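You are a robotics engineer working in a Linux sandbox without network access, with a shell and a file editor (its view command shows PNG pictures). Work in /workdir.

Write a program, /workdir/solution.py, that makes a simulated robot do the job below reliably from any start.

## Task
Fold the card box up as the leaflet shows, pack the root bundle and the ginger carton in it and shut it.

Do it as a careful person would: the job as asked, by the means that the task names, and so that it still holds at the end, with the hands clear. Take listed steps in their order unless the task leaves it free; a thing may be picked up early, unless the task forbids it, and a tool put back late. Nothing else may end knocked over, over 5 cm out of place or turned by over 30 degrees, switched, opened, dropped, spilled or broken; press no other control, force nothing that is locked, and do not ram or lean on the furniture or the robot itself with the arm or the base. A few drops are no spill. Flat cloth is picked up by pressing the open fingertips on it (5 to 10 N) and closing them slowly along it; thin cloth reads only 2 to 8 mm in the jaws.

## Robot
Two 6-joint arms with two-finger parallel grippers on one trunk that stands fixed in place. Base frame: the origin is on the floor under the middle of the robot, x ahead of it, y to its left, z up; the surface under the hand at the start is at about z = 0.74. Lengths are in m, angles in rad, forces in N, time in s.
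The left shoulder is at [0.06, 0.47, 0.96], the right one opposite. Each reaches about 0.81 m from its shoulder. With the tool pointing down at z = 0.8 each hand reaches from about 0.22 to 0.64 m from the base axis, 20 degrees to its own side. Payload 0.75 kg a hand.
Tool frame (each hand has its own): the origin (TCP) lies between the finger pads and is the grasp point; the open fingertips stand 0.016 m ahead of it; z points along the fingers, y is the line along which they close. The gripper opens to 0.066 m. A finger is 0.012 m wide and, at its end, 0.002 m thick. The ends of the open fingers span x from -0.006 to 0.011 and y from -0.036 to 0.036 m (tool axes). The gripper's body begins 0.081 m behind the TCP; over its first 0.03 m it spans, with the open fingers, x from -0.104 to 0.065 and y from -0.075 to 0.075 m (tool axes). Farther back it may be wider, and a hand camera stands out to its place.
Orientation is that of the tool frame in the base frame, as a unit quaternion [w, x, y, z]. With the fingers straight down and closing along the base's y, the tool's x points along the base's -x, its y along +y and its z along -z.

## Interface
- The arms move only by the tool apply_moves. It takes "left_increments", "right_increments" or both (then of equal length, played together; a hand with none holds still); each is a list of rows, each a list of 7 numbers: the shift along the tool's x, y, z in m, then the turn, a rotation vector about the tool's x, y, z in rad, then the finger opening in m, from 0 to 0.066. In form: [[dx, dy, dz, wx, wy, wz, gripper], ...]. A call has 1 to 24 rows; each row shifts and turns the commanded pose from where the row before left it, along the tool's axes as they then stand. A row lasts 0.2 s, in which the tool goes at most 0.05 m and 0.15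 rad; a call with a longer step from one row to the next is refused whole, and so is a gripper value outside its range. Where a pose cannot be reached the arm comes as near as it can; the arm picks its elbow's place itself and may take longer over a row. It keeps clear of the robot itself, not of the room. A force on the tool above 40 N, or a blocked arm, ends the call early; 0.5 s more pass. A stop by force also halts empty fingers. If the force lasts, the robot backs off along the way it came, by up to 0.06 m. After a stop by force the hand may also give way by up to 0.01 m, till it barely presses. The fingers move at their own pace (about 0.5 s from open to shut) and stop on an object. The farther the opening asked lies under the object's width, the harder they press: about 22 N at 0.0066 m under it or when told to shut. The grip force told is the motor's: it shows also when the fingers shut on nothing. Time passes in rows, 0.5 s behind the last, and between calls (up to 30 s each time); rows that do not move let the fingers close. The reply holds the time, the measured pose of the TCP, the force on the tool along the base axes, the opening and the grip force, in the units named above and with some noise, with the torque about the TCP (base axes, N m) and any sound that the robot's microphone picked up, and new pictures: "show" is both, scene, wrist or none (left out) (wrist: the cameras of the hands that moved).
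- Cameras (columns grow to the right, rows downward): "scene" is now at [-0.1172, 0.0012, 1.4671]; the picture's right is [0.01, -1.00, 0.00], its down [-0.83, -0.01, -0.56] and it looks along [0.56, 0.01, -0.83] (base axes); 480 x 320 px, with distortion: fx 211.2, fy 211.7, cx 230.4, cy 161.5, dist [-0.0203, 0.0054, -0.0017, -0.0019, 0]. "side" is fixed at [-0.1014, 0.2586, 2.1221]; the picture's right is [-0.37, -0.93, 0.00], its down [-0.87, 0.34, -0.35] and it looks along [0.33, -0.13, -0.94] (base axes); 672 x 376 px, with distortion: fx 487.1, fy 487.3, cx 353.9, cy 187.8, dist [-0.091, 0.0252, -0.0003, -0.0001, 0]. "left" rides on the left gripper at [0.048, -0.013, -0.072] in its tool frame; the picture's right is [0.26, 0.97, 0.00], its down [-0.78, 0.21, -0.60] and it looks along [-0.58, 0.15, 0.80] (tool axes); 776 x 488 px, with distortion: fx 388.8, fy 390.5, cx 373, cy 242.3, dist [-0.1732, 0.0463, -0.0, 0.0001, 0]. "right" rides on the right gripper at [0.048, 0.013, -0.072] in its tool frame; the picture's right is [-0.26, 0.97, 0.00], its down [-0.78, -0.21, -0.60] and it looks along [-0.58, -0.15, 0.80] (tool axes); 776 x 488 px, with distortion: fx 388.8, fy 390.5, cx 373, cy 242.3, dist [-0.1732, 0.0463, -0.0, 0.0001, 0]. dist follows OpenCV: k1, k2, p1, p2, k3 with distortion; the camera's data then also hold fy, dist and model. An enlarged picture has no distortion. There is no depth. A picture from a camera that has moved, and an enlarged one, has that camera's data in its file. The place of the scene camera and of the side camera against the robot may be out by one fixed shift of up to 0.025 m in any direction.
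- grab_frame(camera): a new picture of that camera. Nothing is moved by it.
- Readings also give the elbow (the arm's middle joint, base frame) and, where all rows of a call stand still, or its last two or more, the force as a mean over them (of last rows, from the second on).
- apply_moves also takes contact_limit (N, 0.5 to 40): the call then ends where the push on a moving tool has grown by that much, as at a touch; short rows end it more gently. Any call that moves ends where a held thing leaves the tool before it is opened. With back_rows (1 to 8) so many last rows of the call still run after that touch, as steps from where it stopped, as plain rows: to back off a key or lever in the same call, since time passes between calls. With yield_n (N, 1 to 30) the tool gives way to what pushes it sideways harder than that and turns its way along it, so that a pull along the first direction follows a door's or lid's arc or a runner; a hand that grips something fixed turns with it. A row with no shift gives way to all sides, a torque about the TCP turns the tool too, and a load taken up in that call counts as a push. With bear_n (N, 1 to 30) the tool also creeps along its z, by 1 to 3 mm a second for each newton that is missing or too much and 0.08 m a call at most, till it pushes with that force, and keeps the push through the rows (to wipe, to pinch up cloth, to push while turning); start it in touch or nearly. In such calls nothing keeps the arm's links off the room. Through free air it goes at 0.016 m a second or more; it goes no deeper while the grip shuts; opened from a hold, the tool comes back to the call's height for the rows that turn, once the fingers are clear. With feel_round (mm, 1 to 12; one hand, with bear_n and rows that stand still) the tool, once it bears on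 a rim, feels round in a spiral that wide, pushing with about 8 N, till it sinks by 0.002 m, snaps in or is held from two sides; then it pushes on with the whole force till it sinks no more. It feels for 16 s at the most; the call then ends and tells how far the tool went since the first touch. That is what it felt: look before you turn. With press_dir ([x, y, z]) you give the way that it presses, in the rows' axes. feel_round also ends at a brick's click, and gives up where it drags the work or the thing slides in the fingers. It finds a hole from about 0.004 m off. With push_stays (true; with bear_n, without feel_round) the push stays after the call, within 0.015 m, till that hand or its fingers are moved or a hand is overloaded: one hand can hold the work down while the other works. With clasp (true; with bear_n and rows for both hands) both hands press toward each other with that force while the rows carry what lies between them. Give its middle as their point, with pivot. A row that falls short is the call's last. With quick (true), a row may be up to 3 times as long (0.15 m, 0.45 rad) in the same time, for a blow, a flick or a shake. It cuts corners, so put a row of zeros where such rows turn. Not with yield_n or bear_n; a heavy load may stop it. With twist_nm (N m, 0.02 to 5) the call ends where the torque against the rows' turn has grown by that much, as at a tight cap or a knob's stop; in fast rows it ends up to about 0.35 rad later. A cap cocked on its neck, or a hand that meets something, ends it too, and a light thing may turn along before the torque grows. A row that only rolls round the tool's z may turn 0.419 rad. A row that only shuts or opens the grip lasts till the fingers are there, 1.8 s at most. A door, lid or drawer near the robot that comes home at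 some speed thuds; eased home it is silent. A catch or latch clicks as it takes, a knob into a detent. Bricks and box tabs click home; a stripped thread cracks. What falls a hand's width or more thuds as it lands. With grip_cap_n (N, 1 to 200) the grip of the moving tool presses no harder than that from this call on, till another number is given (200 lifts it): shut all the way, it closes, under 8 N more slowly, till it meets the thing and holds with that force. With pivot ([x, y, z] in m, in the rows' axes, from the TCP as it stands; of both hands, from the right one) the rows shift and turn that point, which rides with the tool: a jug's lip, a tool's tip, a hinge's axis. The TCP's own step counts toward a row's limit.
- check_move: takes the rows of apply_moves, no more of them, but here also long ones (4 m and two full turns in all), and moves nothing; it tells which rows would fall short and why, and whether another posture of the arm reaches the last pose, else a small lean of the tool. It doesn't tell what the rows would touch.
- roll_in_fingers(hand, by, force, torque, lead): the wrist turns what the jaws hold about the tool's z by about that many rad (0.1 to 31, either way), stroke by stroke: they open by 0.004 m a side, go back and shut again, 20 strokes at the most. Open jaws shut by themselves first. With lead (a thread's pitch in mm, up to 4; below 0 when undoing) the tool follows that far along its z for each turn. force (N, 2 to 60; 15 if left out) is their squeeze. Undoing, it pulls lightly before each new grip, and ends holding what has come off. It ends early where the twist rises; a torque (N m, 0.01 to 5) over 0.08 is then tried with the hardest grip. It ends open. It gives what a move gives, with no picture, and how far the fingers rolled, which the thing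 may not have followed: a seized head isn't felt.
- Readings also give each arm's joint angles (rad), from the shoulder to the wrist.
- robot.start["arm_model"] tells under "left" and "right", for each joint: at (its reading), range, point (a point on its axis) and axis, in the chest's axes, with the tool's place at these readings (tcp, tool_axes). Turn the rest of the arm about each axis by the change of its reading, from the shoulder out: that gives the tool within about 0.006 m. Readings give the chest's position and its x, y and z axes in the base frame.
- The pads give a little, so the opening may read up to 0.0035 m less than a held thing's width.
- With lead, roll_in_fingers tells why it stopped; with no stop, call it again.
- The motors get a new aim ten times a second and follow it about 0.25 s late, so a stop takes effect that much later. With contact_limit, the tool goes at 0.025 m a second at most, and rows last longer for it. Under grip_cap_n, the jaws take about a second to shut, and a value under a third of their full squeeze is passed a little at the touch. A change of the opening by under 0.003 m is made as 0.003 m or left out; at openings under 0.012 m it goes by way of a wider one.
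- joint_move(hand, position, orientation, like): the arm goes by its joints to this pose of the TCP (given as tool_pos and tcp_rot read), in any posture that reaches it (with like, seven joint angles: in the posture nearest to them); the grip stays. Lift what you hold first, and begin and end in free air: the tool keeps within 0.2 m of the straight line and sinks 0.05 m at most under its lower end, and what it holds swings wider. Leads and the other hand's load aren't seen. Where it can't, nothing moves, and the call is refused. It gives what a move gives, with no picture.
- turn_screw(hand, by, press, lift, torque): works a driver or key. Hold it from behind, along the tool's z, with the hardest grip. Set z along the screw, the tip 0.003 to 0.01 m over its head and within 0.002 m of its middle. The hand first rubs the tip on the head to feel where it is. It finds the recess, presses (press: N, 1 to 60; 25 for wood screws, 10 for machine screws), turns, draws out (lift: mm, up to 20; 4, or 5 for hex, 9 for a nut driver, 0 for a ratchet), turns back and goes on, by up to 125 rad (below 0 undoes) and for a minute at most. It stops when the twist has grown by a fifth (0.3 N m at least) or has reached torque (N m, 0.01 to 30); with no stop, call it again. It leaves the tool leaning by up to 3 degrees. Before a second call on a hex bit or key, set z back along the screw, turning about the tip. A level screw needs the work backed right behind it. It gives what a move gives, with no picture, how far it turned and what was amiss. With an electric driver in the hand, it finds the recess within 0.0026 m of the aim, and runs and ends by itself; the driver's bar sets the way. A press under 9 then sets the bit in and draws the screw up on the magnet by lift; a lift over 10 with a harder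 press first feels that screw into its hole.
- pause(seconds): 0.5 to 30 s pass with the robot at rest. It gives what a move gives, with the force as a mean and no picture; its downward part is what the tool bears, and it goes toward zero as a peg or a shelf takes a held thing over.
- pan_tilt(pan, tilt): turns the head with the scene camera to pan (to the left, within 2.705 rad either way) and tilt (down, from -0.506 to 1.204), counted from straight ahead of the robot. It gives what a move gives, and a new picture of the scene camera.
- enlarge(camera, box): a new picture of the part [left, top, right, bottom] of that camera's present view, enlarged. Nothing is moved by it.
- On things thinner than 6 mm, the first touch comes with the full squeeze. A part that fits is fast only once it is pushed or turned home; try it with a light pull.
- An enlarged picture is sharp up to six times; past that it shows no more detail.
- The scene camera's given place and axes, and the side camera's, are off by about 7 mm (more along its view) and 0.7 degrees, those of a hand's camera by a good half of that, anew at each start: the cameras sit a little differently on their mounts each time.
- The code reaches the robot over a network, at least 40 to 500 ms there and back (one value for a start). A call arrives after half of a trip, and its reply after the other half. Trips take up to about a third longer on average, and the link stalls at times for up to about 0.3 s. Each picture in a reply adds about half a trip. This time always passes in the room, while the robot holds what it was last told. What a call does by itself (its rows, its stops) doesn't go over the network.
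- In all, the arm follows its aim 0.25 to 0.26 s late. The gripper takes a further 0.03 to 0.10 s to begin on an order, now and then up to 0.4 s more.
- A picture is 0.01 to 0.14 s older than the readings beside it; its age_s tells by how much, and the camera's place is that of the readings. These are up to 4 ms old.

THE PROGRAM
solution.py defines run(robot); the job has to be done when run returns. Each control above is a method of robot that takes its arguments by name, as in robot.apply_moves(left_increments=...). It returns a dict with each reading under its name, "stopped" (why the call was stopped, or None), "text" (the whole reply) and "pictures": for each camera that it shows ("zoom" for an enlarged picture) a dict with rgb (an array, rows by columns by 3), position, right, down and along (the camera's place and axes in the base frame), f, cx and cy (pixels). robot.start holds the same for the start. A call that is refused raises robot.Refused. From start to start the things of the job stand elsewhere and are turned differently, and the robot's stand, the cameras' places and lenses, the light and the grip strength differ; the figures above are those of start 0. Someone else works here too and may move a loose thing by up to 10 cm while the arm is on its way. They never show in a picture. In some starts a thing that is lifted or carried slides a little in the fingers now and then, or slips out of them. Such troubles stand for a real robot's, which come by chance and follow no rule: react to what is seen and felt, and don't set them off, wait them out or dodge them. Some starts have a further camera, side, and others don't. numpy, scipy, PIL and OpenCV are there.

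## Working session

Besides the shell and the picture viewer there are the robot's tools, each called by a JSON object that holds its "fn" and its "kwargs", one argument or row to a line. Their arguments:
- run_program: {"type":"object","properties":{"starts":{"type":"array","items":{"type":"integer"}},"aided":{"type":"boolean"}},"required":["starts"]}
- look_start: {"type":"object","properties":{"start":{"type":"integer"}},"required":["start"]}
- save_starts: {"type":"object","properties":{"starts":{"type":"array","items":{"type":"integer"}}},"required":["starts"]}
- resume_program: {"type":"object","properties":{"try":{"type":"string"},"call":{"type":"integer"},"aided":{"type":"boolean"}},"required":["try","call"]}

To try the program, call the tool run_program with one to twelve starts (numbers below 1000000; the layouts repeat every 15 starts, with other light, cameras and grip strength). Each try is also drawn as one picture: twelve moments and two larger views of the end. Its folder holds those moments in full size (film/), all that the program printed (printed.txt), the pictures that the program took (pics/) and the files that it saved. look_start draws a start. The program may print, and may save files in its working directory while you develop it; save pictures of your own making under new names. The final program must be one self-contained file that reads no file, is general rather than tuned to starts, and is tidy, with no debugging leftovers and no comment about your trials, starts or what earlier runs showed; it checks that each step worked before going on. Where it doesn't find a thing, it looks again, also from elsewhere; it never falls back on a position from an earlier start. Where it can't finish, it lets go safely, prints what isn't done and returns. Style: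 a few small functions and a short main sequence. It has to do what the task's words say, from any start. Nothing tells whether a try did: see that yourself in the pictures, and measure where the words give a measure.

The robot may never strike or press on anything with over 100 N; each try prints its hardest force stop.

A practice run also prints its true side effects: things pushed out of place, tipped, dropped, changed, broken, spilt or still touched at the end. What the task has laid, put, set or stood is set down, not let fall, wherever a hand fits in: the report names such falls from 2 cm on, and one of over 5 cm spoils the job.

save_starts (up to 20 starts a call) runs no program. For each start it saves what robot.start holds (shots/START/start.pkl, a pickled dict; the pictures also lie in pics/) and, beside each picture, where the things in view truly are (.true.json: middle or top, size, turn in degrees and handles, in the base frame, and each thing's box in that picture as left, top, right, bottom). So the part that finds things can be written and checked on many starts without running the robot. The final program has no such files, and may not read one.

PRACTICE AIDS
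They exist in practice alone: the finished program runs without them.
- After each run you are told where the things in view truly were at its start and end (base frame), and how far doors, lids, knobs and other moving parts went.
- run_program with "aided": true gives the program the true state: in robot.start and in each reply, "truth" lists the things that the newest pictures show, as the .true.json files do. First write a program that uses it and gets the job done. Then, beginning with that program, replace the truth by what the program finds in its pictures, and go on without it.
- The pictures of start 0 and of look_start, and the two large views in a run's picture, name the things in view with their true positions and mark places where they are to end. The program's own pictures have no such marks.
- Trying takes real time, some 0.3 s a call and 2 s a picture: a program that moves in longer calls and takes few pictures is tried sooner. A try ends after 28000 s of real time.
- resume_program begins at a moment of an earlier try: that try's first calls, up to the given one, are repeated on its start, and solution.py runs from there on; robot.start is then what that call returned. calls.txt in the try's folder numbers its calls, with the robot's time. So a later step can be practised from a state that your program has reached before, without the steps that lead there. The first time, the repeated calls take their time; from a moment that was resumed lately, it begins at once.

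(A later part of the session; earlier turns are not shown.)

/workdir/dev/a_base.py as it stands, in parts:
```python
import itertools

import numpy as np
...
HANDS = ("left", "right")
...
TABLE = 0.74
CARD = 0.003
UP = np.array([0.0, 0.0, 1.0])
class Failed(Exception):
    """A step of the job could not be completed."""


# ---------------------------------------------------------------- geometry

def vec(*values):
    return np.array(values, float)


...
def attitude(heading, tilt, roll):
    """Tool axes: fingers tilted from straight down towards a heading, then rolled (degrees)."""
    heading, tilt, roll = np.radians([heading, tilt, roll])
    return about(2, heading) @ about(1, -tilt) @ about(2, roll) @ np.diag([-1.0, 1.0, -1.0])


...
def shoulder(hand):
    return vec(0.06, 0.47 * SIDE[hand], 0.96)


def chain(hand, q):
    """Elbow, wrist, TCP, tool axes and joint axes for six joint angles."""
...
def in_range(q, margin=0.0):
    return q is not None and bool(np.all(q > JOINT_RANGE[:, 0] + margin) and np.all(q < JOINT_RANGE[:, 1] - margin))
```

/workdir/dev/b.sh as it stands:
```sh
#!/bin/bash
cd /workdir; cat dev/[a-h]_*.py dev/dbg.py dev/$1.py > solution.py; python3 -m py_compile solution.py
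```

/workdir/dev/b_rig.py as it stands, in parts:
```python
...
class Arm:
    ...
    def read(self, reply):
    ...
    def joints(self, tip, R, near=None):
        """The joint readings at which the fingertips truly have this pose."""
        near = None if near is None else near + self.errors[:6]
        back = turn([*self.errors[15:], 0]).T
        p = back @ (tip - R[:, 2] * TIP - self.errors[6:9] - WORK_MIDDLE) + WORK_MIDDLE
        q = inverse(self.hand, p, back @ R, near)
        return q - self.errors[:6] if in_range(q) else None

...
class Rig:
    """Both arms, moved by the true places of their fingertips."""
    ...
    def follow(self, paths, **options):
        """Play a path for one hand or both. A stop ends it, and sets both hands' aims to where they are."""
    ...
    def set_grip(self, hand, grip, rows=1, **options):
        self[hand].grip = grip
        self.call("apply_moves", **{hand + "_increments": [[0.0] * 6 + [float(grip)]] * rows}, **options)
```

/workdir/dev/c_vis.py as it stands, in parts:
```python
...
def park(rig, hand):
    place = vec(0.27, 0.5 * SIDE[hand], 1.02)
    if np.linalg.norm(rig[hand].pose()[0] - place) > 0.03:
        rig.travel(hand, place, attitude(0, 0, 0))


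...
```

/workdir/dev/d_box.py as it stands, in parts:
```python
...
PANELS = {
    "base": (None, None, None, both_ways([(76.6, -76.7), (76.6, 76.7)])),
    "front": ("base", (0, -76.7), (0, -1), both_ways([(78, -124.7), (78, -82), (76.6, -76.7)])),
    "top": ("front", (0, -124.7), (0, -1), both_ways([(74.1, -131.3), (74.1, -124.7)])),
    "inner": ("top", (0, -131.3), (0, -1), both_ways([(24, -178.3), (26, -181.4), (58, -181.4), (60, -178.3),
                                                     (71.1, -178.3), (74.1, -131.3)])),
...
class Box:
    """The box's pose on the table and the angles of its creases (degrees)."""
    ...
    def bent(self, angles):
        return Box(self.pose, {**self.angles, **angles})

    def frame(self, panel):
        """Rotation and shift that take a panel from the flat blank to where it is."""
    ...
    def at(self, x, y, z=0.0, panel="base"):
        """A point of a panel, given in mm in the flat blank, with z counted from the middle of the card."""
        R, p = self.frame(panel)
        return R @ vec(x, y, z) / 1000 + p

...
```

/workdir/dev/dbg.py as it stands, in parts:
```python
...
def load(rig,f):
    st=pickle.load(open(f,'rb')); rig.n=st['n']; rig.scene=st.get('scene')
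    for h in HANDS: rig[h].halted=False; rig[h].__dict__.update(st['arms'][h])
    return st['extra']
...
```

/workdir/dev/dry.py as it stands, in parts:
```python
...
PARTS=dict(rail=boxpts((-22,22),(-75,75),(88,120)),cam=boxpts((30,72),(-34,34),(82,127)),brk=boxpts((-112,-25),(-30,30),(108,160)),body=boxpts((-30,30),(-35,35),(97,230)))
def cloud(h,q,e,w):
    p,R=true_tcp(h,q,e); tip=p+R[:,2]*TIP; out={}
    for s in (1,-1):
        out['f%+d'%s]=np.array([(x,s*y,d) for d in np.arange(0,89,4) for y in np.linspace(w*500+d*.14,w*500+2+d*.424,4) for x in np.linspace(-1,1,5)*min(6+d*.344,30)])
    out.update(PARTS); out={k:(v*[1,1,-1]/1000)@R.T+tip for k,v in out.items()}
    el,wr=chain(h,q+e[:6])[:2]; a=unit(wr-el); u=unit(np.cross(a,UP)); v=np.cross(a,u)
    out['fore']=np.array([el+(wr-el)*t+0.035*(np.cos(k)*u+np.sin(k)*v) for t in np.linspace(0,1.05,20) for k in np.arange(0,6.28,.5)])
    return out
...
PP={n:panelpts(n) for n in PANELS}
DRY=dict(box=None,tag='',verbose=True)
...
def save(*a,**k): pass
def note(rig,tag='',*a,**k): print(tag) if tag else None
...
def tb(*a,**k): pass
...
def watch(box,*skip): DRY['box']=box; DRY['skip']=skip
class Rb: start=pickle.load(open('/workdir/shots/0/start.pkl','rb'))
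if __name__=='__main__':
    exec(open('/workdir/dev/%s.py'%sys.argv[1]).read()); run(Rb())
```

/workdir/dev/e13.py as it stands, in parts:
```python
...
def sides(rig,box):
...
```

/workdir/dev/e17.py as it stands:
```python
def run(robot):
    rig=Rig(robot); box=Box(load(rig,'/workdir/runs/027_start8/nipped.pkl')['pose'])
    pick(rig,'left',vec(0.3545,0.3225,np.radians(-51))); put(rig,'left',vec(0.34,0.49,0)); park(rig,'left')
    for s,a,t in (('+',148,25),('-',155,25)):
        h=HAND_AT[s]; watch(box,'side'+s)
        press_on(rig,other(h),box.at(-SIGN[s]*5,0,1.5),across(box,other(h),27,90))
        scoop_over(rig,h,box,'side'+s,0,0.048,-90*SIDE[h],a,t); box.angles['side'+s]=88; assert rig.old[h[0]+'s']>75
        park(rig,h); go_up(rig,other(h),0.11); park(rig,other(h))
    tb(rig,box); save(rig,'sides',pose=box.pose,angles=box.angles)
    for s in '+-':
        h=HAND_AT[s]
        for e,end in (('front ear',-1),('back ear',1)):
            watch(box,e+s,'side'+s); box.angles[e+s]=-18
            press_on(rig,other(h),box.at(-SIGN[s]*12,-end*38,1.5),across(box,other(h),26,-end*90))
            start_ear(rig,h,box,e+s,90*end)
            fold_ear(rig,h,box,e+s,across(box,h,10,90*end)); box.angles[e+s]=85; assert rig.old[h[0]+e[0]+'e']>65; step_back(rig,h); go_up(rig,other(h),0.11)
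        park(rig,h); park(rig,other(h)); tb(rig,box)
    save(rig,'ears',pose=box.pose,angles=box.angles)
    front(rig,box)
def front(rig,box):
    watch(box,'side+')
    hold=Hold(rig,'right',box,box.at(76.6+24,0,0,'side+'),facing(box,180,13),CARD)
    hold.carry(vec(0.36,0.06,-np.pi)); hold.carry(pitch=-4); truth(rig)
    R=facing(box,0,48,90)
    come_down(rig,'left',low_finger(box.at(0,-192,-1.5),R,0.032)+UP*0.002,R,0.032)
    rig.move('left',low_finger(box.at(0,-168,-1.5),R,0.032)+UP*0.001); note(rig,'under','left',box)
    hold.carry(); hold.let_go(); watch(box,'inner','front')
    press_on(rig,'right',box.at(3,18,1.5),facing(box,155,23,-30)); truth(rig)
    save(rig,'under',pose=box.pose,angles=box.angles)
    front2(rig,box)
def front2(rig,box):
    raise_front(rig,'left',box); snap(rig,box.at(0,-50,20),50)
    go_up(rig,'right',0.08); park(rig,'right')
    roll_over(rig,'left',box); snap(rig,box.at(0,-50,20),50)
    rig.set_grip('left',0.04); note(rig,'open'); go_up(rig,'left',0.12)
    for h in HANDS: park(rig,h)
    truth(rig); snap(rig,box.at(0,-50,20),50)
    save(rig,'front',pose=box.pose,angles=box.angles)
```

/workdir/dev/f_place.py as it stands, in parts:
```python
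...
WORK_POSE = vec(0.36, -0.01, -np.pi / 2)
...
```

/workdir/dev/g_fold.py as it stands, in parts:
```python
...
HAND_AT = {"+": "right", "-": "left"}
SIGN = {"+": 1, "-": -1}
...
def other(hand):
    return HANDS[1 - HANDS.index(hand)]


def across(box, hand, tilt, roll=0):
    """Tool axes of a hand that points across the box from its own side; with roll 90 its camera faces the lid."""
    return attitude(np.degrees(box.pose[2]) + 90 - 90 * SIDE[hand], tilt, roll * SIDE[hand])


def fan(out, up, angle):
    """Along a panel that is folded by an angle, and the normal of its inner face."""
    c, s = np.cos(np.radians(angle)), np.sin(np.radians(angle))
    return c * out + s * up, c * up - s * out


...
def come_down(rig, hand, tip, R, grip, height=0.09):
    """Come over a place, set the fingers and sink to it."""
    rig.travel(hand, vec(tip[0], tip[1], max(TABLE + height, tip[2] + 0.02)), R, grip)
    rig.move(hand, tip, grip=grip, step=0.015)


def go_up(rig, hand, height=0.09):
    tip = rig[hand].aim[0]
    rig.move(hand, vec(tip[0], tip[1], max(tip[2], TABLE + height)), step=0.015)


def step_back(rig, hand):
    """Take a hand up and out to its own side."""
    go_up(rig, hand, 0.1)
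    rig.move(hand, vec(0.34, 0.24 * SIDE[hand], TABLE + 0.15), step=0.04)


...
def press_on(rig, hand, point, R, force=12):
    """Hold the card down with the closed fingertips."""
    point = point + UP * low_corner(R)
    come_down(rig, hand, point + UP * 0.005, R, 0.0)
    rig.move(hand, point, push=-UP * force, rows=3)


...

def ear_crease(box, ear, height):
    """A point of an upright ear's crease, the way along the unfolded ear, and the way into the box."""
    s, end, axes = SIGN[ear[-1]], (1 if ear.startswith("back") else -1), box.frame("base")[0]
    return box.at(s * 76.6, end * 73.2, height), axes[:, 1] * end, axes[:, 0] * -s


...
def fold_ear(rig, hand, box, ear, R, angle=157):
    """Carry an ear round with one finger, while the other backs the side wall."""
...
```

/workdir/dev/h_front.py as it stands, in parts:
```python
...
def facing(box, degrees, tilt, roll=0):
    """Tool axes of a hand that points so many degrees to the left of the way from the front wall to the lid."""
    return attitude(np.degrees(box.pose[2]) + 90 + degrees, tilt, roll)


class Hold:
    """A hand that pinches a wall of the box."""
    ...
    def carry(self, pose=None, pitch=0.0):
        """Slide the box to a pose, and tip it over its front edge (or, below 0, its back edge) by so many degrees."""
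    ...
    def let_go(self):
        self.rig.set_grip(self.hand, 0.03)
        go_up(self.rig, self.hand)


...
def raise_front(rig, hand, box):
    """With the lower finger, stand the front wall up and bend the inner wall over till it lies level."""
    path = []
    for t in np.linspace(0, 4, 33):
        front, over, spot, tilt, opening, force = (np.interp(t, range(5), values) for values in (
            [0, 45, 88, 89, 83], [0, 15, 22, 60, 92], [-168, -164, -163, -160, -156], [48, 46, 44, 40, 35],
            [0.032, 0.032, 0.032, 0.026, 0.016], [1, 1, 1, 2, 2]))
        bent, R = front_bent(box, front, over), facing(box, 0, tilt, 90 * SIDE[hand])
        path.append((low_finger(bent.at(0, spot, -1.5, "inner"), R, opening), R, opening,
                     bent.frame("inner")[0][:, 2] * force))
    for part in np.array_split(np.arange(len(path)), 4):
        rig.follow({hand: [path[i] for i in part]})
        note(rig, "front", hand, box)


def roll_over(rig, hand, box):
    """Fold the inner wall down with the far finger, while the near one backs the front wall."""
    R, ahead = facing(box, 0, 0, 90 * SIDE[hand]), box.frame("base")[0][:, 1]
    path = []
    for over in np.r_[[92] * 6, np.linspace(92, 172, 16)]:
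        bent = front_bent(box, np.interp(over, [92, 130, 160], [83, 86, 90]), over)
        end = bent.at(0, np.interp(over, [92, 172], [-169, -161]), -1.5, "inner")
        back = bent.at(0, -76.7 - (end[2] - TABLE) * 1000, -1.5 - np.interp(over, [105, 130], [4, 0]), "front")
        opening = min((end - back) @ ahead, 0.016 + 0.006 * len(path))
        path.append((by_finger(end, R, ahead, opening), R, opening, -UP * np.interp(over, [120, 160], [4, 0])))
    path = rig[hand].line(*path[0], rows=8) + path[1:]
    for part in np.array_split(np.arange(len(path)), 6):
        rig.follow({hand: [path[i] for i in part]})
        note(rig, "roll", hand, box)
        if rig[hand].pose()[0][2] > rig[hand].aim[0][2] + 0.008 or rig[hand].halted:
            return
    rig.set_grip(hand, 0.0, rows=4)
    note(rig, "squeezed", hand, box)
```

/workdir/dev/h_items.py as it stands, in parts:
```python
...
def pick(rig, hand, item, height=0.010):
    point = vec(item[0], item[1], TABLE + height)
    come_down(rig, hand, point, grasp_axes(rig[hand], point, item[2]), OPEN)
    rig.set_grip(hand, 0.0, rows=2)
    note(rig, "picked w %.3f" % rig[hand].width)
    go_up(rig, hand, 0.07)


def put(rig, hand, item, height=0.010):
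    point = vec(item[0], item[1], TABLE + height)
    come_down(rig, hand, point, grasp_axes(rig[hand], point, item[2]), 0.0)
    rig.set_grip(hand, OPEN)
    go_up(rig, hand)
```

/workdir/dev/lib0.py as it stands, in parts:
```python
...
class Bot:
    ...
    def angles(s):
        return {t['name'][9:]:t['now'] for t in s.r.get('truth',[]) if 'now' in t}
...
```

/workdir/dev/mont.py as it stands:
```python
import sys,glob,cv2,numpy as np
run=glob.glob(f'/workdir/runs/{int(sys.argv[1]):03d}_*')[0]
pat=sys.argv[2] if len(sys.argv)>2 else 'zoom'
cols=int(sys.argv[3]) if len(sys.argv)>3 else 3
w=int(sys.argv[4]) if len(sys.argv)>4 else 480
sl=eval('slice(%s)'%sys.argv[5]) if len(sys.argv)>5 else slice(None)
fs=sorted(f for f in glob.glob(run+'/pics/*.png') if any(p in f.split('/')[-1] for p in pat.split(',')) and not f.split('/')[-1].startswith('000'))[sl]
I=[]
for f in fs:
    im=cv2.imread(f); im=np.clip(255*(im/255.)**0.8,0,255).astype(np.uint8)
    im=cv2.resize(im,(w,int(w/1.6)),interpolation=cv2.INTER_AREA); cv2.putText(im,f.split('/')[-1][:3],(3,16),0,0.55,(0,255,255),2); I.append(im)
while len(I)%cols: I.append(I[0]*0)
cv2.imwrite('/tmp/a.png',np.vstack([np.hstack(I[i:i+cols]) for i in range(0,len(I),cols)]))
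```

{"fn": "resume_program", "kwargs": {
  "try": "027_start8",
  "call": 119,
  "aided": true
}}

```text
start 8: the program crashed; ended at 398 s after 46 calls; force stops 1, the hardest at 40 N; side effects: order box is still touched; order box right front ear is still touched; picture: runs/033_start8/film.png
truly, at the start (base frame, m): card box middle [0.403, 0.006, 0.741], turned -164.0 degrees; root bundle middle [0.356, 0.323, 0.751], turned -51.0 degrees; card box inside top [0.403, 0.004, 0.743], turned -164.0 degrees; ginger carton middle [0.389, -0.432, 0.75], turned 77.0 degrees; card box right front ear middle [0.278, 0.077, 0.741], turned to -0.0 degrees (shut 90.0, open 0.0); card box right back ear middle [0.334, -0.118, 0.741], turned to 0.0 degrees (shut 90.0, open 0.0); card box right lid wing middle [0.371, -0.21, 0.741], turned to 0.0 degrees (shut 90.0, open 0.0); card box front wall middle [0.375, 0.103, 0.741], turned to -0.0 degrees (shut 90.0, open 0.0); card box wall top middle [0.367, 0.129, 0.741], turned to -0.0 degrees (shut 90.0, open 0.0); card box right side middle [0.306, -0.022, 0.741], turned to -0.0 degrees (shut 90.0, open 0.0); card box inner wall middle [0.36, 0.155, 0.741], turned to 0.0 degrees (shut 90.0, open 0.0); card box lid middle [0.457, -0.183, 0.741], turned to 0.0 degrees (shut 90.0, open 0.0); card box back wall middle [0.431, -0.091, 0.741], turned to -0.0 degrees (shut 90.0, open 0.0); card box lid flap middle [0.483, -0.27, 0.741], turned to 0.0 degrees (shut 90.0, open 0.0); card box left front ear middle [0.471, 0.132, 0.741], turned to -0.0 degrees (shut 90.0, open 0.0); card box left side middle [0.5, 0.034, 0.741], turned to -0.0 degrees (shut 90.0, open 0.0)
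truly, at the end (base frame, m): card box middle [0.378, 0.002, 0.741], turned -100.0 degrees; root bundle middle [0.339, 0.49, 0.751], turned 0.0 degrees; card box inside top [0.38, 0.002, 0.743], turned -100.0 degrees; ginger carton middle [0.389, -0.432, 0.75], turned 77.0 degrees; card box right front ear middle [0.267, -0.039, 0.758], turned to -0.0 degrees (shut 90.0, open 0.0); card box front wall middle [0.279, 0.019, 0.741], turned to -0.0 degrees (shut 90.0, open 0.0); card box left side middle [0.391, 0.076, 0.766], turned to 94.2 degrees (shut 90.0, open 0.0); card box back wall middle [0.477, -0.015, 0.742], turned to 0.2 degrees (shut 90.0, open 0.0); card box wall top middle [0.252, 0.024, 0.741], turned to -0.2 degrees (shut 90.0, open 0.0); card box right side middle [0.368, -0.056, 0.759], turned to 135.1 degrees (shut 90.0, open 0.0); card box inner wall middle [0.225, 0.029, 0.742], turned to 0.4 degrees (shut 90.0, open 0.0); card box left back ear middle [0.486, 0.076, 0.767], turned to -39.0 degrees (shut 90.0, open 0.0); card box right back ear middle [0.462, -0.082, 0.767], turned to -26.0 degrees (shut 90.0, open 0.0); card box left front ear middle [0.299, 0.11, 0.767], turned to -38.9 degrees (shut 90.0, open 0.0); card box lid middle [0.571, -0.032, 0.742], turned to -0.2 degrees (shut 90.0, open 0.0); card box left lid wing middle [0.59, 0.057, 0.742], turned to 0.1 degrees (shut 90.0, open 0.0)
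truly, parts that move: card box right front ear turns from 90 (shut) to 0 (open) degrees: -0 at the start, -49.3 to 0.1 on the way, -0 at the end; card box right back ear turns from 90 (shut) to 0 (open) degrees: 0 at the start, -49.3 to 0 on the way, -26 at the end; card box right lid wing turns from 90 (shut) to 0 (open) degrees: 0 at the start, 0 to 0 on the way, 0 at the end; card box front wall turns from 90 (shut) to 0 (open) degrees: -0 at the start, -0 to 0.1 on the way, -0 at the end; card box wall top turns from 90 (shut) to 0 (open) degrees: -0 at the start, -0.2 to -0 on the way, -0.2 at the end; card box right side turns from 90 (shut) to 0 (open) degrees: -0 at the start, -0 to 151.9 on the way, 135.1 at the end; card box inner wall turns from 90 (shut) to 0 (open) degrees: 0 at the start, 0 to 0.4 on the way, 0.4 at the end; card box lid turns from 90 (shut) to 0 (open) degrees: 0 at the start, -0.2 to 0 on the way, -0.2 at the end
picked w 0.048 #122  ls=6 rs=6
touch #134 r err [-0.8  0.8  1. ] F [ 6. -5. 13.] w 65.3 
under #135 r err [ 2.1  0.8 -3.2] F [ 6. -2. -8.] w 66.0 rs=10
sweep #136 r err [ 3.2 -1.   0.2] F [ 25. -14.  21.] w 65.6 rs=143 rfe=-16 rbe=-16
free #139  rs=91 rfe=-26 rbe=-26
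touch #149 l err [-1.3  0.6 -0.5] F [ -8. -11.  15.] w 65.3 
under #150 l err [-1.4  1.6 -2.8] F [ -2.   2. -10.] w 66.0 ls=10
sweep #152 l err [-2.1 -0.8  1.3] F [-24. -17.  23.] w 65.5 ls=147 lfe=-27 lbe=-27
free #155  ls=94 lfe=-39 lbe=-39
BOX #159 [ 0.366 -0.01  -1.606] {'side+': 88, 'side-': 88}
CHECKPOINT sides call 159
Traceback (most recent call last):
  File "solution.py", line 1070, in run
    start_ear(rig,h,box,e+s,90*end)
    ~~~~~~~~~^^^^^^^^^^^^^^^^^^^^^^
  File "solution.py", line 858, in start_ear
    rig.follow({hand: [pose(a) for a in np.linspace(first, 88, 15)[1:]]})
    ~~~~~~~~~~^^^^^^^^^^^^^^^^^^^^^^^^^^^^^^^^^^^^^^^^^^^^^^^^^^^^^^^^^^^
  File "solution.py", line 271, in follow
    raise Failed(self.reply["stopped"])
<run_path>.Failed: stopped in row 14 (right hand): the force on the tool passed its limit at 40 N (the readings are from after the stop); the commanded pose is now the measured one
```

```bash
cd /workdir/dev
python3 - <<'E'
s=open('g_fold.py').read()
s=s[:s.index('def ear_crease')]+'''def fold_ear(rig, hand, box, ear, angle=152):
    """Pinch an ear from above, turn it about its crease well past square, and bring it back."""
    s, end, axes = SIGN[ear[-1]], (1 if ear.startswith("back") else -1), box.frame("base")[0]
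    point, out, inward = box.at(s * 77.6, end * 73.2, 34), axes[:, 1] * end, axes[:, 0] * -s

    def pose(angle, opening=0.0):
        radial = fan(out, inward, angle)[0]
        return point + radial * 0.031, attitude(np.degrees(np.arctan2(radial[1], radial[0])), 0, 0), opening, np.zeros(3)

    come_down(rig, hand, *pose(-12, 0.03)[:3], height=0.075)
    rig.set_grip(hand, 0.0, rows=2)
    note(rig, "pinched", hand, box)
    for a, b in ((-12, 45), (45, 100), (100, angle), (angle, 84)):
        rig.follow({hand: [pose(t) for t in np.linspace(a, b, 9)[1:]]})
        note(rig, "ear %d" % b, hand, box)
    rig.set_grip(hand, 0.024)
    go_up(rig, hand, 0.075)
    note(rig, "free")
'''
open('g_fold.py','w').write(s)
s=open('e17.py').read()
s='''def run(robot):
    rig=Rig(robot); box=Box(load(rig,'/workdir/runs/027_start8/sides.pkl')['pose']); box.angles.update({'side+':87,'side-':88})
    pick(rig,'left',vec(0.3545,0.3225,np.radians(-51))); put(rig,'left',vec(0.34,0.49,0)); park(rig,'left'); tb(rig,box)
    hold=Hold(rig,'right',box,box.at(76.6+24,0,0,'side+'),facing(box,180,5),CARD)
    hold.carry(vec(0.335,0,-np.pi/2)); hold.let_go(); park(rig,'right'); tb(rig,box)
    save(rig,'sides',pose=box.pose,angles=box.angles)
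    for s,order in (('+',(1,-1)),('-',(1,-1))):
        h=HAND_AT[s]
        for end in order:
            e=('back ear','front ear')[end<0]; watch(box,e+s,'side'+s)
            press_on(rig,other(h),box.at(-SIGN[s]*10,-58 if end>0 else 102,1.5),across(box,other(h),26,90))
            fold_ear(rig,h,box,e+s); box.angles[e+s]=85
            assert rig.old[h[0]+e[0]+'e']>65; step_back(rig,h); go_up(rig,other(h),0.09)
        park(rig,h); park(rig,other(h)); tb(rig,box)
    save(rig,'ears',pose=box.pose,angles=box.angles)
    front(rig,box)
'''+s[s.index('def front(rig'):]
open('e18.py','w').write(s)
E
python3 dry.py e18 | grep -v '^[a-z]' | uniq -c | cut -c1-200
```

```text
      1    move r fold_ear<run: Lbrk-Rrail=19
      1    move r fold_ear<run: Lbrk-Rbrk=1
      1    move r fold_ear<run: Lbrk-Rbrk=1 Lrail-Rbrk=1 Lbody-Rbrk=8
      1    move r fold_ear<run: Lrail-Rbrk=1 Lbrk-Rbrk=1 Lbody-Rbrk=8
      1    move r move<go_up: Lbrk-Rbrk=3
      1    move r fold_ear<run: Lcam-Rbrk=12
      1    move r fold_ear<run: Lcam-Rbrk=11
      1    move r move<come_down: rf-1-front ear+=-1 rf+1-front ear+=2
      1    move r move<press_on: rf+1-front ear+=1 rf-1-front ear+=-1
      1    move l travel<come_down: rf+1-front ear+=1 rf-1-front ear+=-1 lbrk-leaf=-3
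      1    move l move<come_down: rf+1-front ear+=1 rf-1-front ear+=-1
      1    move l fold_ear<run: rf+1-front ear+=1 rf-1-front ear+=-1 Lrail-Rbrk=19
      1    move l fold_ear<run: rf+1-front ear+=1 rf-1-front ear+=-1 Lbrk-Rbrk=1
      1    move l fold_ear<run: Lbrk-Rbrk=1 rf+1-front ear+=1 rf-1-front ear+=-1 Lbrk-Rrail=1
      1    move l fold_ear<run: Lbrk-Rrail=1 rf+1-front ear+=1 rf-1-front ear+=-1 Lbrk-Rbrk=1
      1    move l move<go_up: Lbrk-Rbrk=3 rf+1-front ear+=1 rf-1-front ear+=-1
      1    move l move<go_up: rf+1-front ear+=1 rf-1-front ear+=-1
      1    move l move<step_back: rf+1-front ear+=1 rf-1-front ear+=-1
      1    move r move<go_up: rf-1-front ear+=-1
      1    move r move<come_down: rf-1-back ear+=1
      1    move r move<press_on: rf-1-back ear+=-1
      1    move l travel<come_down: rf-1-back ear+=-1
      1    move l move<come_down: rf-1-back ear+=-1
      2    move l fold_ear<run: rf-1-back ear+=-1
      1    move l fold_ear<run: rf-1-back ear+=-1 Lbrk-Rcam=12
      1    move l fold_ear<run: Lbrk-Rcam=11 rf-1-back ear+=-1
      2    move l move<go_up: rf-1-back ear+=-1
      1    move l move<step_back: rf-1-back ear+=-1
```

```bash
cd /workdir/dev; cat > opt.py <<'E'
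# offline search for a holder pose: search(rig, holder, boxes, spots, fn)
exec(open('/workdir/dev/dry.py').read().replace("if __name__=='__main__':","if False:"))
def search(rig,holder,boxes,spots,fn,top=4,headings=range(-180,180,20),tilts=(0,10,20,30,38)):
    global clearance
    w=other(holder); rec=[]; old=clearance
    def rc(r): rec.append(np.vstack([v[::2] for v in cloud(w,r[w].q,r[w].errors,r[w].width).values()])); return {}
    clearance=rc; fn(); clearance=old
    W=np.vstack(rec); W=np.unique(np.round(W/0.004),axis=0)*0.004; T=cKDTree(W)
    B=[]
    for b in boxes:
        for n in PANELS:
            R,p=b.frame(n); v=PP[n]@R.T+p; B.append(v[v[:,2]>TABLE+0.008])
    TB=cKDTree(np.vstack(B+[np.zeros((1,3))])); box=boxes[0]; out=[]
    for spot in spots:
        for hd in headings:
            for tilt in tilts:
                if tilt==0 and hd!=headings[0]: continue
                for roll in range(-180,180,30):
                    R=facing(box,hd,tilt,roll); tip=box.at(*spot,3); q=rig[holder].joints(tip,R)
                    if not in_range(q,0.25) or q[4]<0.45: continue
                    sp=np.linalg.norm(chain(holder,q)[1]-shoulder(holder))
                    if sp>0.545: continue
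                    C=cloud(holder,q,rig[holder].errors,0); A=np.vstack([v[::5] for v in C.values()]); F=np.vstack([C['f+1'],C['f-1']])[::3]
                    env=min(np.maximum(A[:,0]-0.176,A[:,2]-0.833).min(),np.maximum(0.53-A[:,0],0.16-A[:,1]).min(),np.vstack([C[k] for k in PARTS])[:,2].min()-TABLE)
                    if env<0.01: continue
                    bx=TB.query(np.vstack([A,F]),distance_upper_bound=0.03)[0].min()
                    if bx<0.005: continue
                    d=T.query(A,distance_upper_bound=0.06)[0].min()
                    out.append((min(d,0.05,2.5*bx,1.5*env)+0.1*min(d,0.06)-0.0001*tilt,spot,hd,tilt,roll,round(min(d,1)*1e3),round(min(bx,1)*1e3),round(env*1e3),round(sp,3),round(q[5],1)))
    out.sort(key=lambda o:-o[0])
    for o in out[:top]: print('   spot %s heading %d tilt %d roll %d: hand %d box %d env %d span %.3f q6 %.1f'%o[1:])
def note(*a,**k): pass
def fresh():
    rig=Rig(Rb()); DRY['verbose']=False
    for h in HANDS: park(rig,h)
    return rig
E
cat > /tmp/o1.py <<'E'
exec(open('/workdir/dev/opt.py').read())
rig=fresh(); box=Box(vec(0.335,0,-np.pi/2)); box.angles.update({'side+':87,'side-':87})
print('back'); search(rig,'left',[box,box.bent({'back ear-':85})],[(x,y) for x in (-15,10) for y in (-50,-70,-95)],lambda:fold_ear(rig,'right',box,'back ear+'),headings=range(-140,20,20))
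box.angles.update({'back ear+':85,'back ear-':85})
print('front'); search(rig,'left',[box,box.bent({'front ear-':85})],[(x,y) for x in (-40,-10) for y in (30,115,140)],lambda:fold_ear(rig,'right',box,'front ear+'),headings=range(-140,20,20))
E
time python3 /tmp/o1.py
```

```text
back
   spot (-15, -95) heading -140 tilt 0 roll -60: hand 13 box 1000 env 18 span 0.489 q6 -2.3
   spot (-15, -95) heading -120 tilt 10 roll -90: hand 11 box 21 env 13 span 0.467 q6 -2.7
   spot (-15, -95) heading -100 tilt 10 roll -90: hand 11 box 25 env 13 span 0.458 q6 -2.3
   spot (-15, -95) heading -100 tilt 10 roll -60: hand 10 box 21 env 17 span 0.458 q6 -1.7
front
   spot (-40, 115) heading -100 tilt 30 roll 90: hand 38 box 19 env 26 span 0.522 q6 0.1
   spot (-40, 140) heading -80 tilt 30 roll -180: hand 35 box 23 env 31 span 0.513 q6 2.0
   spot (-40, 115) heading -100 tilt 30 roll -180: hand 34 box 20 env 22 span 0.522 q6 1.7
   spot (-10, 115) heading -100 tilt 38 roll 90: hand 32 box 13 env 21 span 0.530 q6 -0.0
real	0m17.203s
user	0m17.338s
sys	0m0.060s
```

```bash
cd /workdir/dev; sed -i 's/return point + radial \* 0.031, attitude(np.degrees(np.arctan2(radial\[1\], radial\[0\])), 0, 0), opening/return point + radial * 0.036, attitude(np.degrees(np.arctan2(radial[1], radial[0])), 14, 0), opening/' g_fold.py; cat > /tmp/o1.py <<'E'
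exec(open('/workdir/dev/opt.py').read())
rig=fresh(); box=Box(vec(0.335,0,-np.pi/2)); box.angles.update({'side+':87,'side-':87})
print('back'); search(rig,'left',[box,box.bent({'back ear-':85})],[(x,y) for x in (-15,0) for y in (-50,-70,-85)],lambda:fold_ear(rig,'right',box,'back ear+'),headings=range(-130,-40,20))
box.angles.update({'back ear+':85,'back ear-':85})
print('front'); search(rig,'left',[box,box.bent({'front ear-':85})],[(x,y) for x in (-40,-10) for y in (30,115)],lambda:fold_ear(rig,'right',box,'front ear+'),headings=range(-130,-40,20))
E
python3 /tmp/o1.py
```

```text
back
   spot (-15, -85) heading -90 tilt 10 roll -60: hand 32 box 19 env 17 span 0.459 q6 -1.6
   spot (-15, -70) heading -110 tilt 20 roll -60: hand 26 box 10 env 18 span 0.449 q6 -2.3
   spot (-15, -70) heading -110 tilt 20 roll 120: hand 26 box 10 env 22 span 0.449 q6 0.8
   spot (-15, -85) heading -110 tilt 20 roll -60: hand 30 box 10 env 16 span 0.442 q6 -2.3
front
   spot (-40, 115) heading -90 tilt 30 roll 90: hand 53 box 15 env 26 span 0.507 q6 0.2
   spot (-40, 115) heading -90 tilt 20 roll -180: hand 37 box 16 env 45 span 0.528 q6 2.1
   spot (-40, 115) heading -90 tilt 30 roll -180: hand 52 box 14 env 41 span 0.507 q6 1.8
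   spot (-40, 115) heading -90 tilt 20 roll 90: hand 35 box 17 env 45 span 0.528 q6 0.5
```

```bash
cd /workdir/dev; python3 - <<'E'
s=open('e18.py').read()
a,b=s.index("    for s,order"),s.index("    save(rig,'ears'")
s=s[:a]+'''    for e,spot,(hd,tilt,roll) in (('back ear',(15,-68),(110,19,120)),('front ear',(40,118),(90,27,90))):
        for s in '+-':
            h=HAND_AT[s]; watch(box,e+s,'side'+s); k=SIGN[s]
            press_on(rig,other(h),box.at(-k*spot[0],spot[1],1.5),facing(box,-k*hd,tilt,k*roll))
            fold_ear(rig,h,box,e+s); box.angles[e+s]=85
            assert rig.old[h[0]+e[0]+'e']>65; step_back(rig,h); step_back(rig,other(h))
        tb(rig,box)
    for h in HANDS: park(rig,h)
'''+s[b:]
open('e18.py','w').write(s)
E
python3 dry.py e18 | grep -v '^[a-z]' | uniq -c | cut -c1-200; ./b.sh e18
```

```text
      3    move r fold_ear<run: Lbrk-Rbrk=17
      1    move l travel<come_down: lbrk-leaf=6
      3    move l fold_ear<run: Lbrk-Rbrk=17
      1    move l travel<come_down: lbrk-leaf=9
      1    move l move<step_back: lbrk-leaf=-13
```

{"fn": "resume_program", "kwargs": {
  "try": "027_start8",
  "call": 152,
  "aided": true
}}

```text
start 8: the program ran to its end; ended at 607 s after 128 calls; force stops 0; side effects: none; picture: runs/034_start8/film.png
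truly, at the start (base frame, m): card box middle [0.403, 0.006, 0.741], turned -164.0 degrees; root bundle middle [0.356, 0.323, 0.751], turned -51.0 degrees; card box inside top [0.403, 0.004, 0.743], turned -164.0 degrees; ginger carton middle [0.389, -0.432, 0.75], turned 77.0 degrees; card box right front ear middle [0.278, 0.077, 0.741], turned to -0.0 degrees (shut 90.0, open 0.0); card box right back ear middle [0.334, -0.118, 0.741], turned to 0.0 degrees (shut 90.0, open 0.0); card box right lid wing middle [0.371, -0.21, 0.741], turned to 0.0 degrees (shut 90.0, open 0.0); card box front wall middle [0.375, 0.103, 0.741], turned to -0.0 degrees (shut 90.0, open 0.0); card box wall top middle [0.367, 0.129, 0.741], turned to -0.0 degrees (shut 90.0, open 0.0); card box right side middle [0.306, -0.022, 0.741], turned to -0.0 degrees (shut 90.0, open 0.0); card box inner wall middle [0.36, 0.155, 0.741], turned to 0.0 degrees (shut 90.0, open 0.0); card box lid middle [0.457, -0.183, 0.741], turned to 0.0 degrees (shut 90.0, open 0.0); card box back wall middle [0.431, -0.091, 0.741], turned to -0.0 degrees (shut 90.0, open 0.0); card box lid flap middle [0.483, -0.27, 0.741], turned to 0.0 degrees (shut 90.0, open 0.0); card box left front ear middle [0.471, 0.132, 0.741], turned to -0.0 degrees (shut 90.0, open 0.0); card box left side middle [0.5, 0.034, 0.741], turned to -0.0 degrees (shut 90.0, open 0.0)
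truly, at the end (base frame, m): card box middle [0.362, 0.02, 0.742], turned 180.0 degrees; root bundle middle [0.339, 0.488, 0.751], turned 0.0 degrees; card box inside top [0.362, 0.018, 0.743], turned 180.0 degrees; ginger carton middle [0.389, -0.432, 0.75], turned 77.0 degrees; card box lid flap middle [0.36, -0.268, 0.742], turned to 0.2 degrees (shut 90.0, open 0.0); card box right lid wing middle [0.27, -0.179, 0.742], turned to 0.1 degrees (shut 90.0, open 0.0); card box lid middle [0.361, -0.177, 0.741], turned to 0.0 degrees (shut 90.0, open 0.0)
truly, parts that move: card box right front ear turns from 90 (shut) to 0 (open) degrees: -0 at the start, -11.6 to 146.2 on the way, 84.5 at the end; card box right back ear turns from 90 (shut) to 0 (open) degrees: 0 at the start, -11.7 to 148.3 on the way, 76 at the end; card box right lid wing turns from 90 (shut) to 0 (open) degrees: 0 at the start, 0 to 0.1 on the way, 0.1 at the end; card box front wall turns from 90 (shut) to 0 (open) degrees: -0 at the start, -0 to 92.6 on the way, 50.4 at the end; card box wall top turns from 90 (shut) to 0 (open) degrees: -0 at the start, -0.1 to 77.9 on the way, 42.6 at the end; card box right side turns from 90 (shut) to 0 (open) degrees: -0 at the start, -0 to 90.4 on the way, 86.7 at the end; card box inner wall turns from 90 (shut) to 0 (open) degrees: 0 at the start, 0 to 19.7 on the way, 7.8 at the end; card box lid turns from 90 (shut) to 0 (open) degrees: 0 at the start, -0.1 to 0.5 on the way, 0 at the end
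  lbe=78 ls=89
BOX #205 [ 0.336  0.    -1.588] {'side+': 86.9, 'front ear+': -11.6, 'back ear+': 76.4, 'side-': 88.9, 'front ear-': -17.7, 'back ear-': 77.7}
pinched #212 r err [-1.  -0.2 -1.3] F [-6.  4. 10.] w 1.9 rs=90
ear 45 #213 r err [ 0.9 -0.4 -1. ] F [-16.   8.  -6.] w 1.9 rfe=44
ear 100 #214 r err [ 0.8 -1.7 -1.4] F [-13.   6.  -5.] w 1.9 rfe=100
ear 152 #215 r err [-2.3 -3.9 -0.9] F [13. -5.  1.] w 2.0 rfe=146 rs=89
ear 84 #216 r err [-0.3 -0.8 -1.1] F [11. -6.  2.] w 1.9 rfe=84 rs=90
free #218  rfe=76 rs=87
pinched #229 l err [-0.4  2.6  3.9] F [ 3.  6. 11.] w 2.0 lfe=-11 ls=92
ear 45 #230 l err [-2.5  1.2  3. ] F [10.  8. -1.] w 1.9 lfe=45
ear 100 #231 l err [ 1.1 -3.6  2.4] F [12.  7. -2.] w 1.9 lfe=97
ear 152 #232 l err [ 3.5 -5.1  3.8] F [-13. -11.   6.] w 1.9 lfe=149
ear 84 #233 l err [ 0.6 -1.2  2.5] F [-14. -12.   8.] w 1.9 lfe=82
free #235  lfe=75 ls=89
BOX #240 [ 0.332 -0.002 -1.553] {'side+': 87.2, 'front ear+': 75.5, 'back ear+': 76.2, 'side-': 89.2, 'front ear-': 75.4, 'back ear-': 77.6}
CHECKPOINT ears call 242
pinched #246 r err [ 0.2  0.  -2.5] F [-5.  4.  6.] w 1.9 rs=90
carried #248 r err [ 0.8  0.7 -2.6] F [10. 20.  6.] w 1.9 
carried #249 r err [-0.5 -1.5 -4. ] F [ -9. -22.  -4.] w 1.9 bw=3
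 #250 t None {'rs': 89.7, 'rbe': 76.2, 'bw': 2.9, 'fw': 0.5, 'lbe': 77.6, 'lfe': 75.3, 'ls': 89.1} [([0.362, 0.065, 0.745], -180.0, 3)]
under #253 l err [-3.3  0.5  2.3] F [10. -5.  8.] w 32.0 fw=1
carried #254 r err [-1.  -0.6 -1.3] F [11. 23.  5.] w 1.9 iw=2 wt=3 fw=6 bw=-1
 #261 t None {'iw': 2.3, 'wt': 2.6, 'fw': 5.7, 'rbe': 76.2, 'lbe': 77.5, 'rs': 87.3, 'ls': 89.1, 'lfe': 75.3} [([0.363, 0.063, 0.741], 180.0, 0)]
CHECKPOINT under call 261
front #262 l err [-0.1  0.1  1.1] F [  1.  -4. -10.] w 32.1 iw=6 wt=7 bw=0 rs=82 fw=47 ls=82 lfe=80
front #263 l err [-1.1 -1.9  0.5] F [ 10. -11.   5.] w 32.0 rs=80 fw=91 ls=81 lfe=91
front #264 l err [-1.7  1.2  4.5] F [ 10. -11.   8.] w 25.7 iw=13 wt=37 fw=93 lfe=105
front #265 l err [-1.5  4.   6.4] F [ 9. -6. 11.] w 14.6 iw=20 wt=54 fw=91 lfe=98 rs=82 ls=82
roll #270 l err [-1.9  0.6  2.3] F [ 10. -10.   7.] w 15.1 iw=19 wt=67 fw=83 rfe=89 lfe=89 rs=84 ls=84
roll #271 l err [-0.7  1.4  1.9] F [-10.  14.   1.] w 27.9 iw=18 wt=71 rs=85 ls=85
roll #272 l err [0.  1.8 0.4] F [-3.  4.  7.] w 50.0 iw=19 wt=77 rs=86 ls=86
roll #273 l err [-1.4  4.4 13.5] F [-3.  7. 29.] w 39.4 iw=16 fw=91 lfe=95 rfe=95 ls=88 rs=88
open #275  
 #279 t None {} [([0.362, 0.02, 0.742], 180.0, 0)]
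CHECKPOINT front call 280
```

```bash
cd /workdir; python3 dev/mont.py 34 zoom 2 700; ls runs/034_start8/film
```

```text
00_374s.png
01_374s.png
02_410s.png
03_431s.png
04_455s.png
05_470s.png
06_521s.png
07_541s.png
08_565s.png
09_580s.png
10_607s.png
11_607s.png
```

View /tmp/a.png

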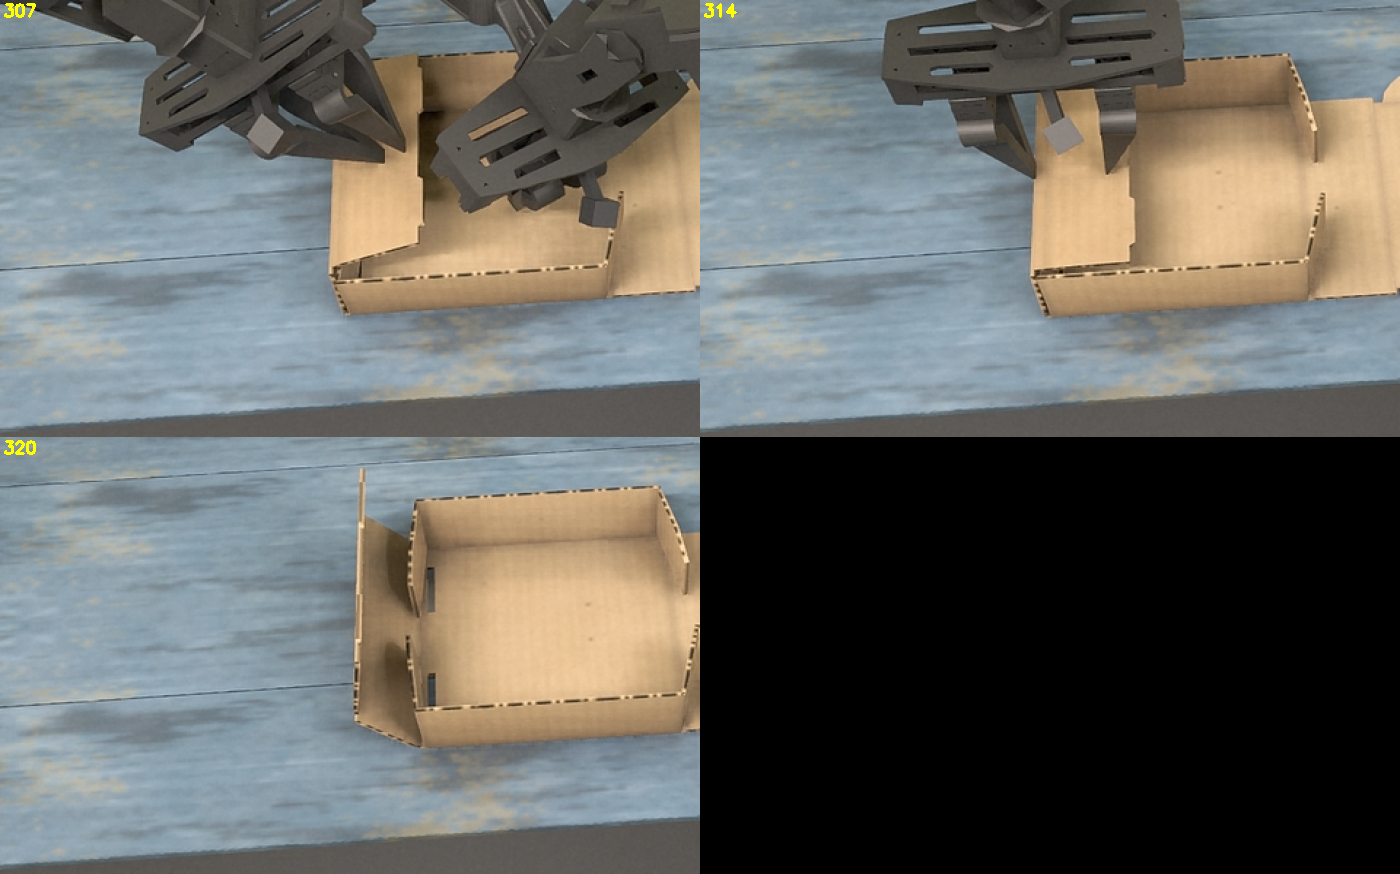

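```bash
cd /workdir/dev; python3 - <<'E'
s=open('h_front.py').read()
s=s.replace("np.interp(over, [105, 130], [4, 0])","np.interp(over, [135, 155], [9, 0])").replace("-UP * np.interp(over, [120, 160], [4, 0])","-UP * np.interp(over, [92, 105, 135, 165], [4, 6, 5, 0])").replace("[1, 1, 1, 2, 2]","[1, 1, 1, 3, 5]")
open('h_front.py','w').write(s)
s=open('e18.py').read()
s='''def run(robot):
    rig=Rig(robot); d=load(rig,'/workdir/runs/034_start8/under.pkl'); box=Box(d['pose'],d['angles'])
    front2(rig,box)
'''+s[s.index('def front2'):]
open('e19.py','w').write(s)
E
./b.sh e19
```

```text
(no output)
```

{"fn": "resume_program", "kwargs": {
  "try": "034_start8",
  "call": 261,
  "aided": true
}}

```text
start 8: the program crashed; ended at 604 s after 13 calls; force stops 0; side effects: order box front is still touched; order box inner is still touched; picture: runs/035_start8/film.png
truly, at the start (base frame, m): card box middle [0.403, 0.006, 0.741], turned -164.0 degrees; root bundle middle [0.356, 0.323, 0.751], turned -51.0 degrees; card box inside top [0.403, 0.004, 0.743], turned -164.0 degrees; ginger carton middle [0.389, -0.432, 0.75], turned 77.0 degrees; card box right front ear middle [0.278, 0.077, 0.741], turned to -0.0 degrees (shut 90.0, open 0.0); card box right back ear middle [0.334, -0.118, 0.741], turned to 0.0 degrees (shut 90.0, open 0.0); card box right lid wing middle [0.371, -0.21, 0.741], turned to 0.0 degrees (shut 90.0, open 0.0); card box front wall middle [0.375, 0.103, 0.741], turned to -0.0 degrees (shut 90.0, open 0.0); card box wall top middle [0.367, 0.129, 0.741], turned to -0.0 degrees (shut 90.0, open 0.0); card box right side middle [0.306, -0.022, 0.741], turned to -0.0 degrees (shut 90.0, open 0.0); card box inner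 wall middle [0.36, 0.155, 0.741], turned to 0.0 degrees (shut 90.0, open 0.0); card box lid middle [0.457, -0.183, 0.741], turned to 0.0 degrees (shut 90.0, open 0.0); card box back wall middle [0.431, -0.091, 0.741], turned to -0.0 degrees (shut 90.0, open 0.0); card box lid flap middle [0.483, -0.27, 0.741], turned to 0.0 degrees (shut 90.0, open 0.0); card box left front ear middle [0.471, 0.132, 0.741], turned to -0.0 degrees (shut 90.0, open 0.0); card box left side middle [0.5, 0.034, 0.741], turned to -0.0 degrees (shut 90.0, open 0.0)
truly, at the end (base frame, m): card box middle [0.362, 0.064, 0.741], turned 179.0 degrees; root bundle middle [0.339, 0.488, 0.751], turned 0.0 degrees; card box inside top [0.362, 0.062, 0.743], turned 179.0 degrees; ginger carton middle [0.389, -0.432, 0.75], turned 77.0 degrees; card box wall top middle [0.363, 0.138, 0.789], turned to 97.3 degrees (shut 90.0, open 0.0); card box inner wall middle [0.363, 0.121, 0.769], turned to 48.9 degrees (shut 90.0, open 0.0); card box front wall middle [0.363, 0.141, 0.766], turned to 88.7 degrees (shut 90.0, open 0.0); card box right front ear middle [0.316, 0.138, 0.766], turned to 89.5 degrees (shut 90.0, open 0.0); card box left front ear middle [0.41, 0.137, 0.766], turned to 89.5 degrees (shut 90.0, open 0.0); card box right side middle [0.286, 0.065, 0.766], turned to 90.0 degrees (shut 90.0, open 0.0); card box left side middle [0.439, 0.063, 0.766], turned to 90.0 degrees (shut 90.0, open 0.0); card box left back ear middle [0.412, -0.016, 0.765], turned to 77.2 degrees (shut 90.0, open 0.0); card box right back ear middle [0.311, -0.015, 0.765], turned to 75.9 degrees (shut 90.0, open 0.0); card box back wall middle [0.361, -0.037, 0.741], turned to 0.0 degrees (shut 90.0, open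 0.0); card box lid middle [0.36, -0.132, 0.741], turned to -0.0 degrees (shut 90.0, open 0.0); card box right lid wing middle [0.27, -0.135, 0.742], turned to 0.1 degrees (shut 90.0, open 0.0)
truly, parts that move: card box right front ear turns from 90 (shut) to 0 (open) degrees: -0 at the start, -11.6 to 146.2 on the way, 89.5 at the end; card box right back ear turns from 90 (shut) to 0 (open) degrees: 0 at the start, -11.7 to 148.3 on the way, 75.9 at the end; card box right lid wing turns from 90 (shut) to 0 (open) degrees: 0 at the start, 0 to 0.1 on the way, 0.1 at the end; card box front wall turns from 90 (shut) to 0 (open) degrees: -0 at the start, -0 to 92.2 on the way, 88.7 at the end; card box wall top turns from 90 (shut) to 0 (open) degrees: -0 at the start, -0.1 to 97.3 on the way, 97.3 at the end; card box right side turns from 90 (shut) to 0 (open) degrees: -0 at the start, -0 to 90.4 on the way, 90 at the end; card box inner wall turns from 90 (shut) to 0 (open) degrees: 0 at the start, 0 to 48.9 on the way, 48.9 at the end; card box lid turns from 90 (shut) to 0 (open) degrees: 0 at the start, -0.1 to 0.5 on the way, -0 at the end
front #262 l err [ 0.  -0.1  1.6] F [ 1. -4. -9.] w 32.0 iw=6 wt=8 rbe=76 rs=82 lbe=78 fw=47 ls=82 lfe=80
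front #263 l err [-1.2 -1.6  1.2] F [ 12. -11.   5.] w 32.0 rs=80 fw=91 ls=81 lfe=91
front #264 l err [-1.6  1.1  4.1] F [10. -8.  8.] w 25.5 iw=13 wt=38 fw=92 lfe=103
front #265 l err [-0.7  2.7  2.7] F [ 3. -3.  9.] w 14.6 iw=22 wt=60 fw=90 lfe=96 rs=84 ls=84
roll #270 l err [-0.7 -0.7  0.3] F [ 10. -10.   6.] w 14.8 iw=18 wt=71 fw=83 rfe=89 lfe=89 rs=85 ls=85
roll #271 l err [-0.3  1.2  0.1] F [-11.  16.  -1.] w 28.2 wt=73
roll #272 l err [ 0.4  1.4 -1.8] F [-3.  7.  6.] w 55.8 iw=20 wt=80 rs=87 ls=87
roll #273 l err [ 0.7  0.4 -1.6] F [-4.  6.  9.] w 46.9 iw=28 wt=90 fw=86 rfe=89 lfe=89 rs=90 ls=90
Traceback (most recent call last):
  File "solution.py", line 1032, in run
    front2(rig,box)
    ~~~~~~^^^^^^^^^
  File "solution.py", line 1036, in front2
    roll_over(rig,'left',box); snap(rig,box.at(0,-50,20),50)
    ~~~~~~~~~^^^^^^^^^^^^^^^^
  File "solution.py", line 935, in roll_over
    rig.follow({hand: [path[i] for i in part]})
    ~~~~~~~~~~^^^^^^^^^^^^^^^^^^^^^^^^^^^^^^^^^
  File "solution.py", line 271, in follow
    raise Failed(self.reply["stopped"])
<run_path>.Failed: stopped in row 5 (left hand): the held thing left the tool; the commanded pose is now the measured one
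```

```bash
cd /workdir/dev; python3 - <<'E'
s=open('a_base.py').read()
s=s.replace('''could not be completed."""
''','''could not be completed."""


class Slipped(Failed):
    """The robot felt a held thing give way between the fingers."""
''').replace("import itertools\n","import contextlib\nimport itertools\n")
open('a_base.py','w').write(s)
s=open('b_rig.py').read()
s=s.replace('raise Failed(self.reply["stopped"])','raise (Slipped if "held thing" in self.reply["stopped"] else Failed)(self.reply["stopped"])')
open('b_rig.py','w').write(s)
s=open('h_front.py').read()
a=s.index("    for part in np.array_split(np.arange(len(path)), 6):")
s=s[:a]+'''    rig.follow({hand: path[:-9]})
    for first in (-9, -6, -3):
        note(rig, "roll", hand, box)
        if rig[hand].pose()[0][2] > path[first - 1][0][2] + 0.008:
            raise Failed("the inner wall does not go down")
        with contextlib.suppress(Slipped):
            rig.follow({hand: path[first:][:3]})
    note(rig, "roll", hand, box)
    rig.set_grip(hand, 0.0, rows=4)
    note(rig, "squeezed", hand, box)
'''
open('h_front.py','w').write(s)
E
./b.sh e19
```

```text
(no output)
```

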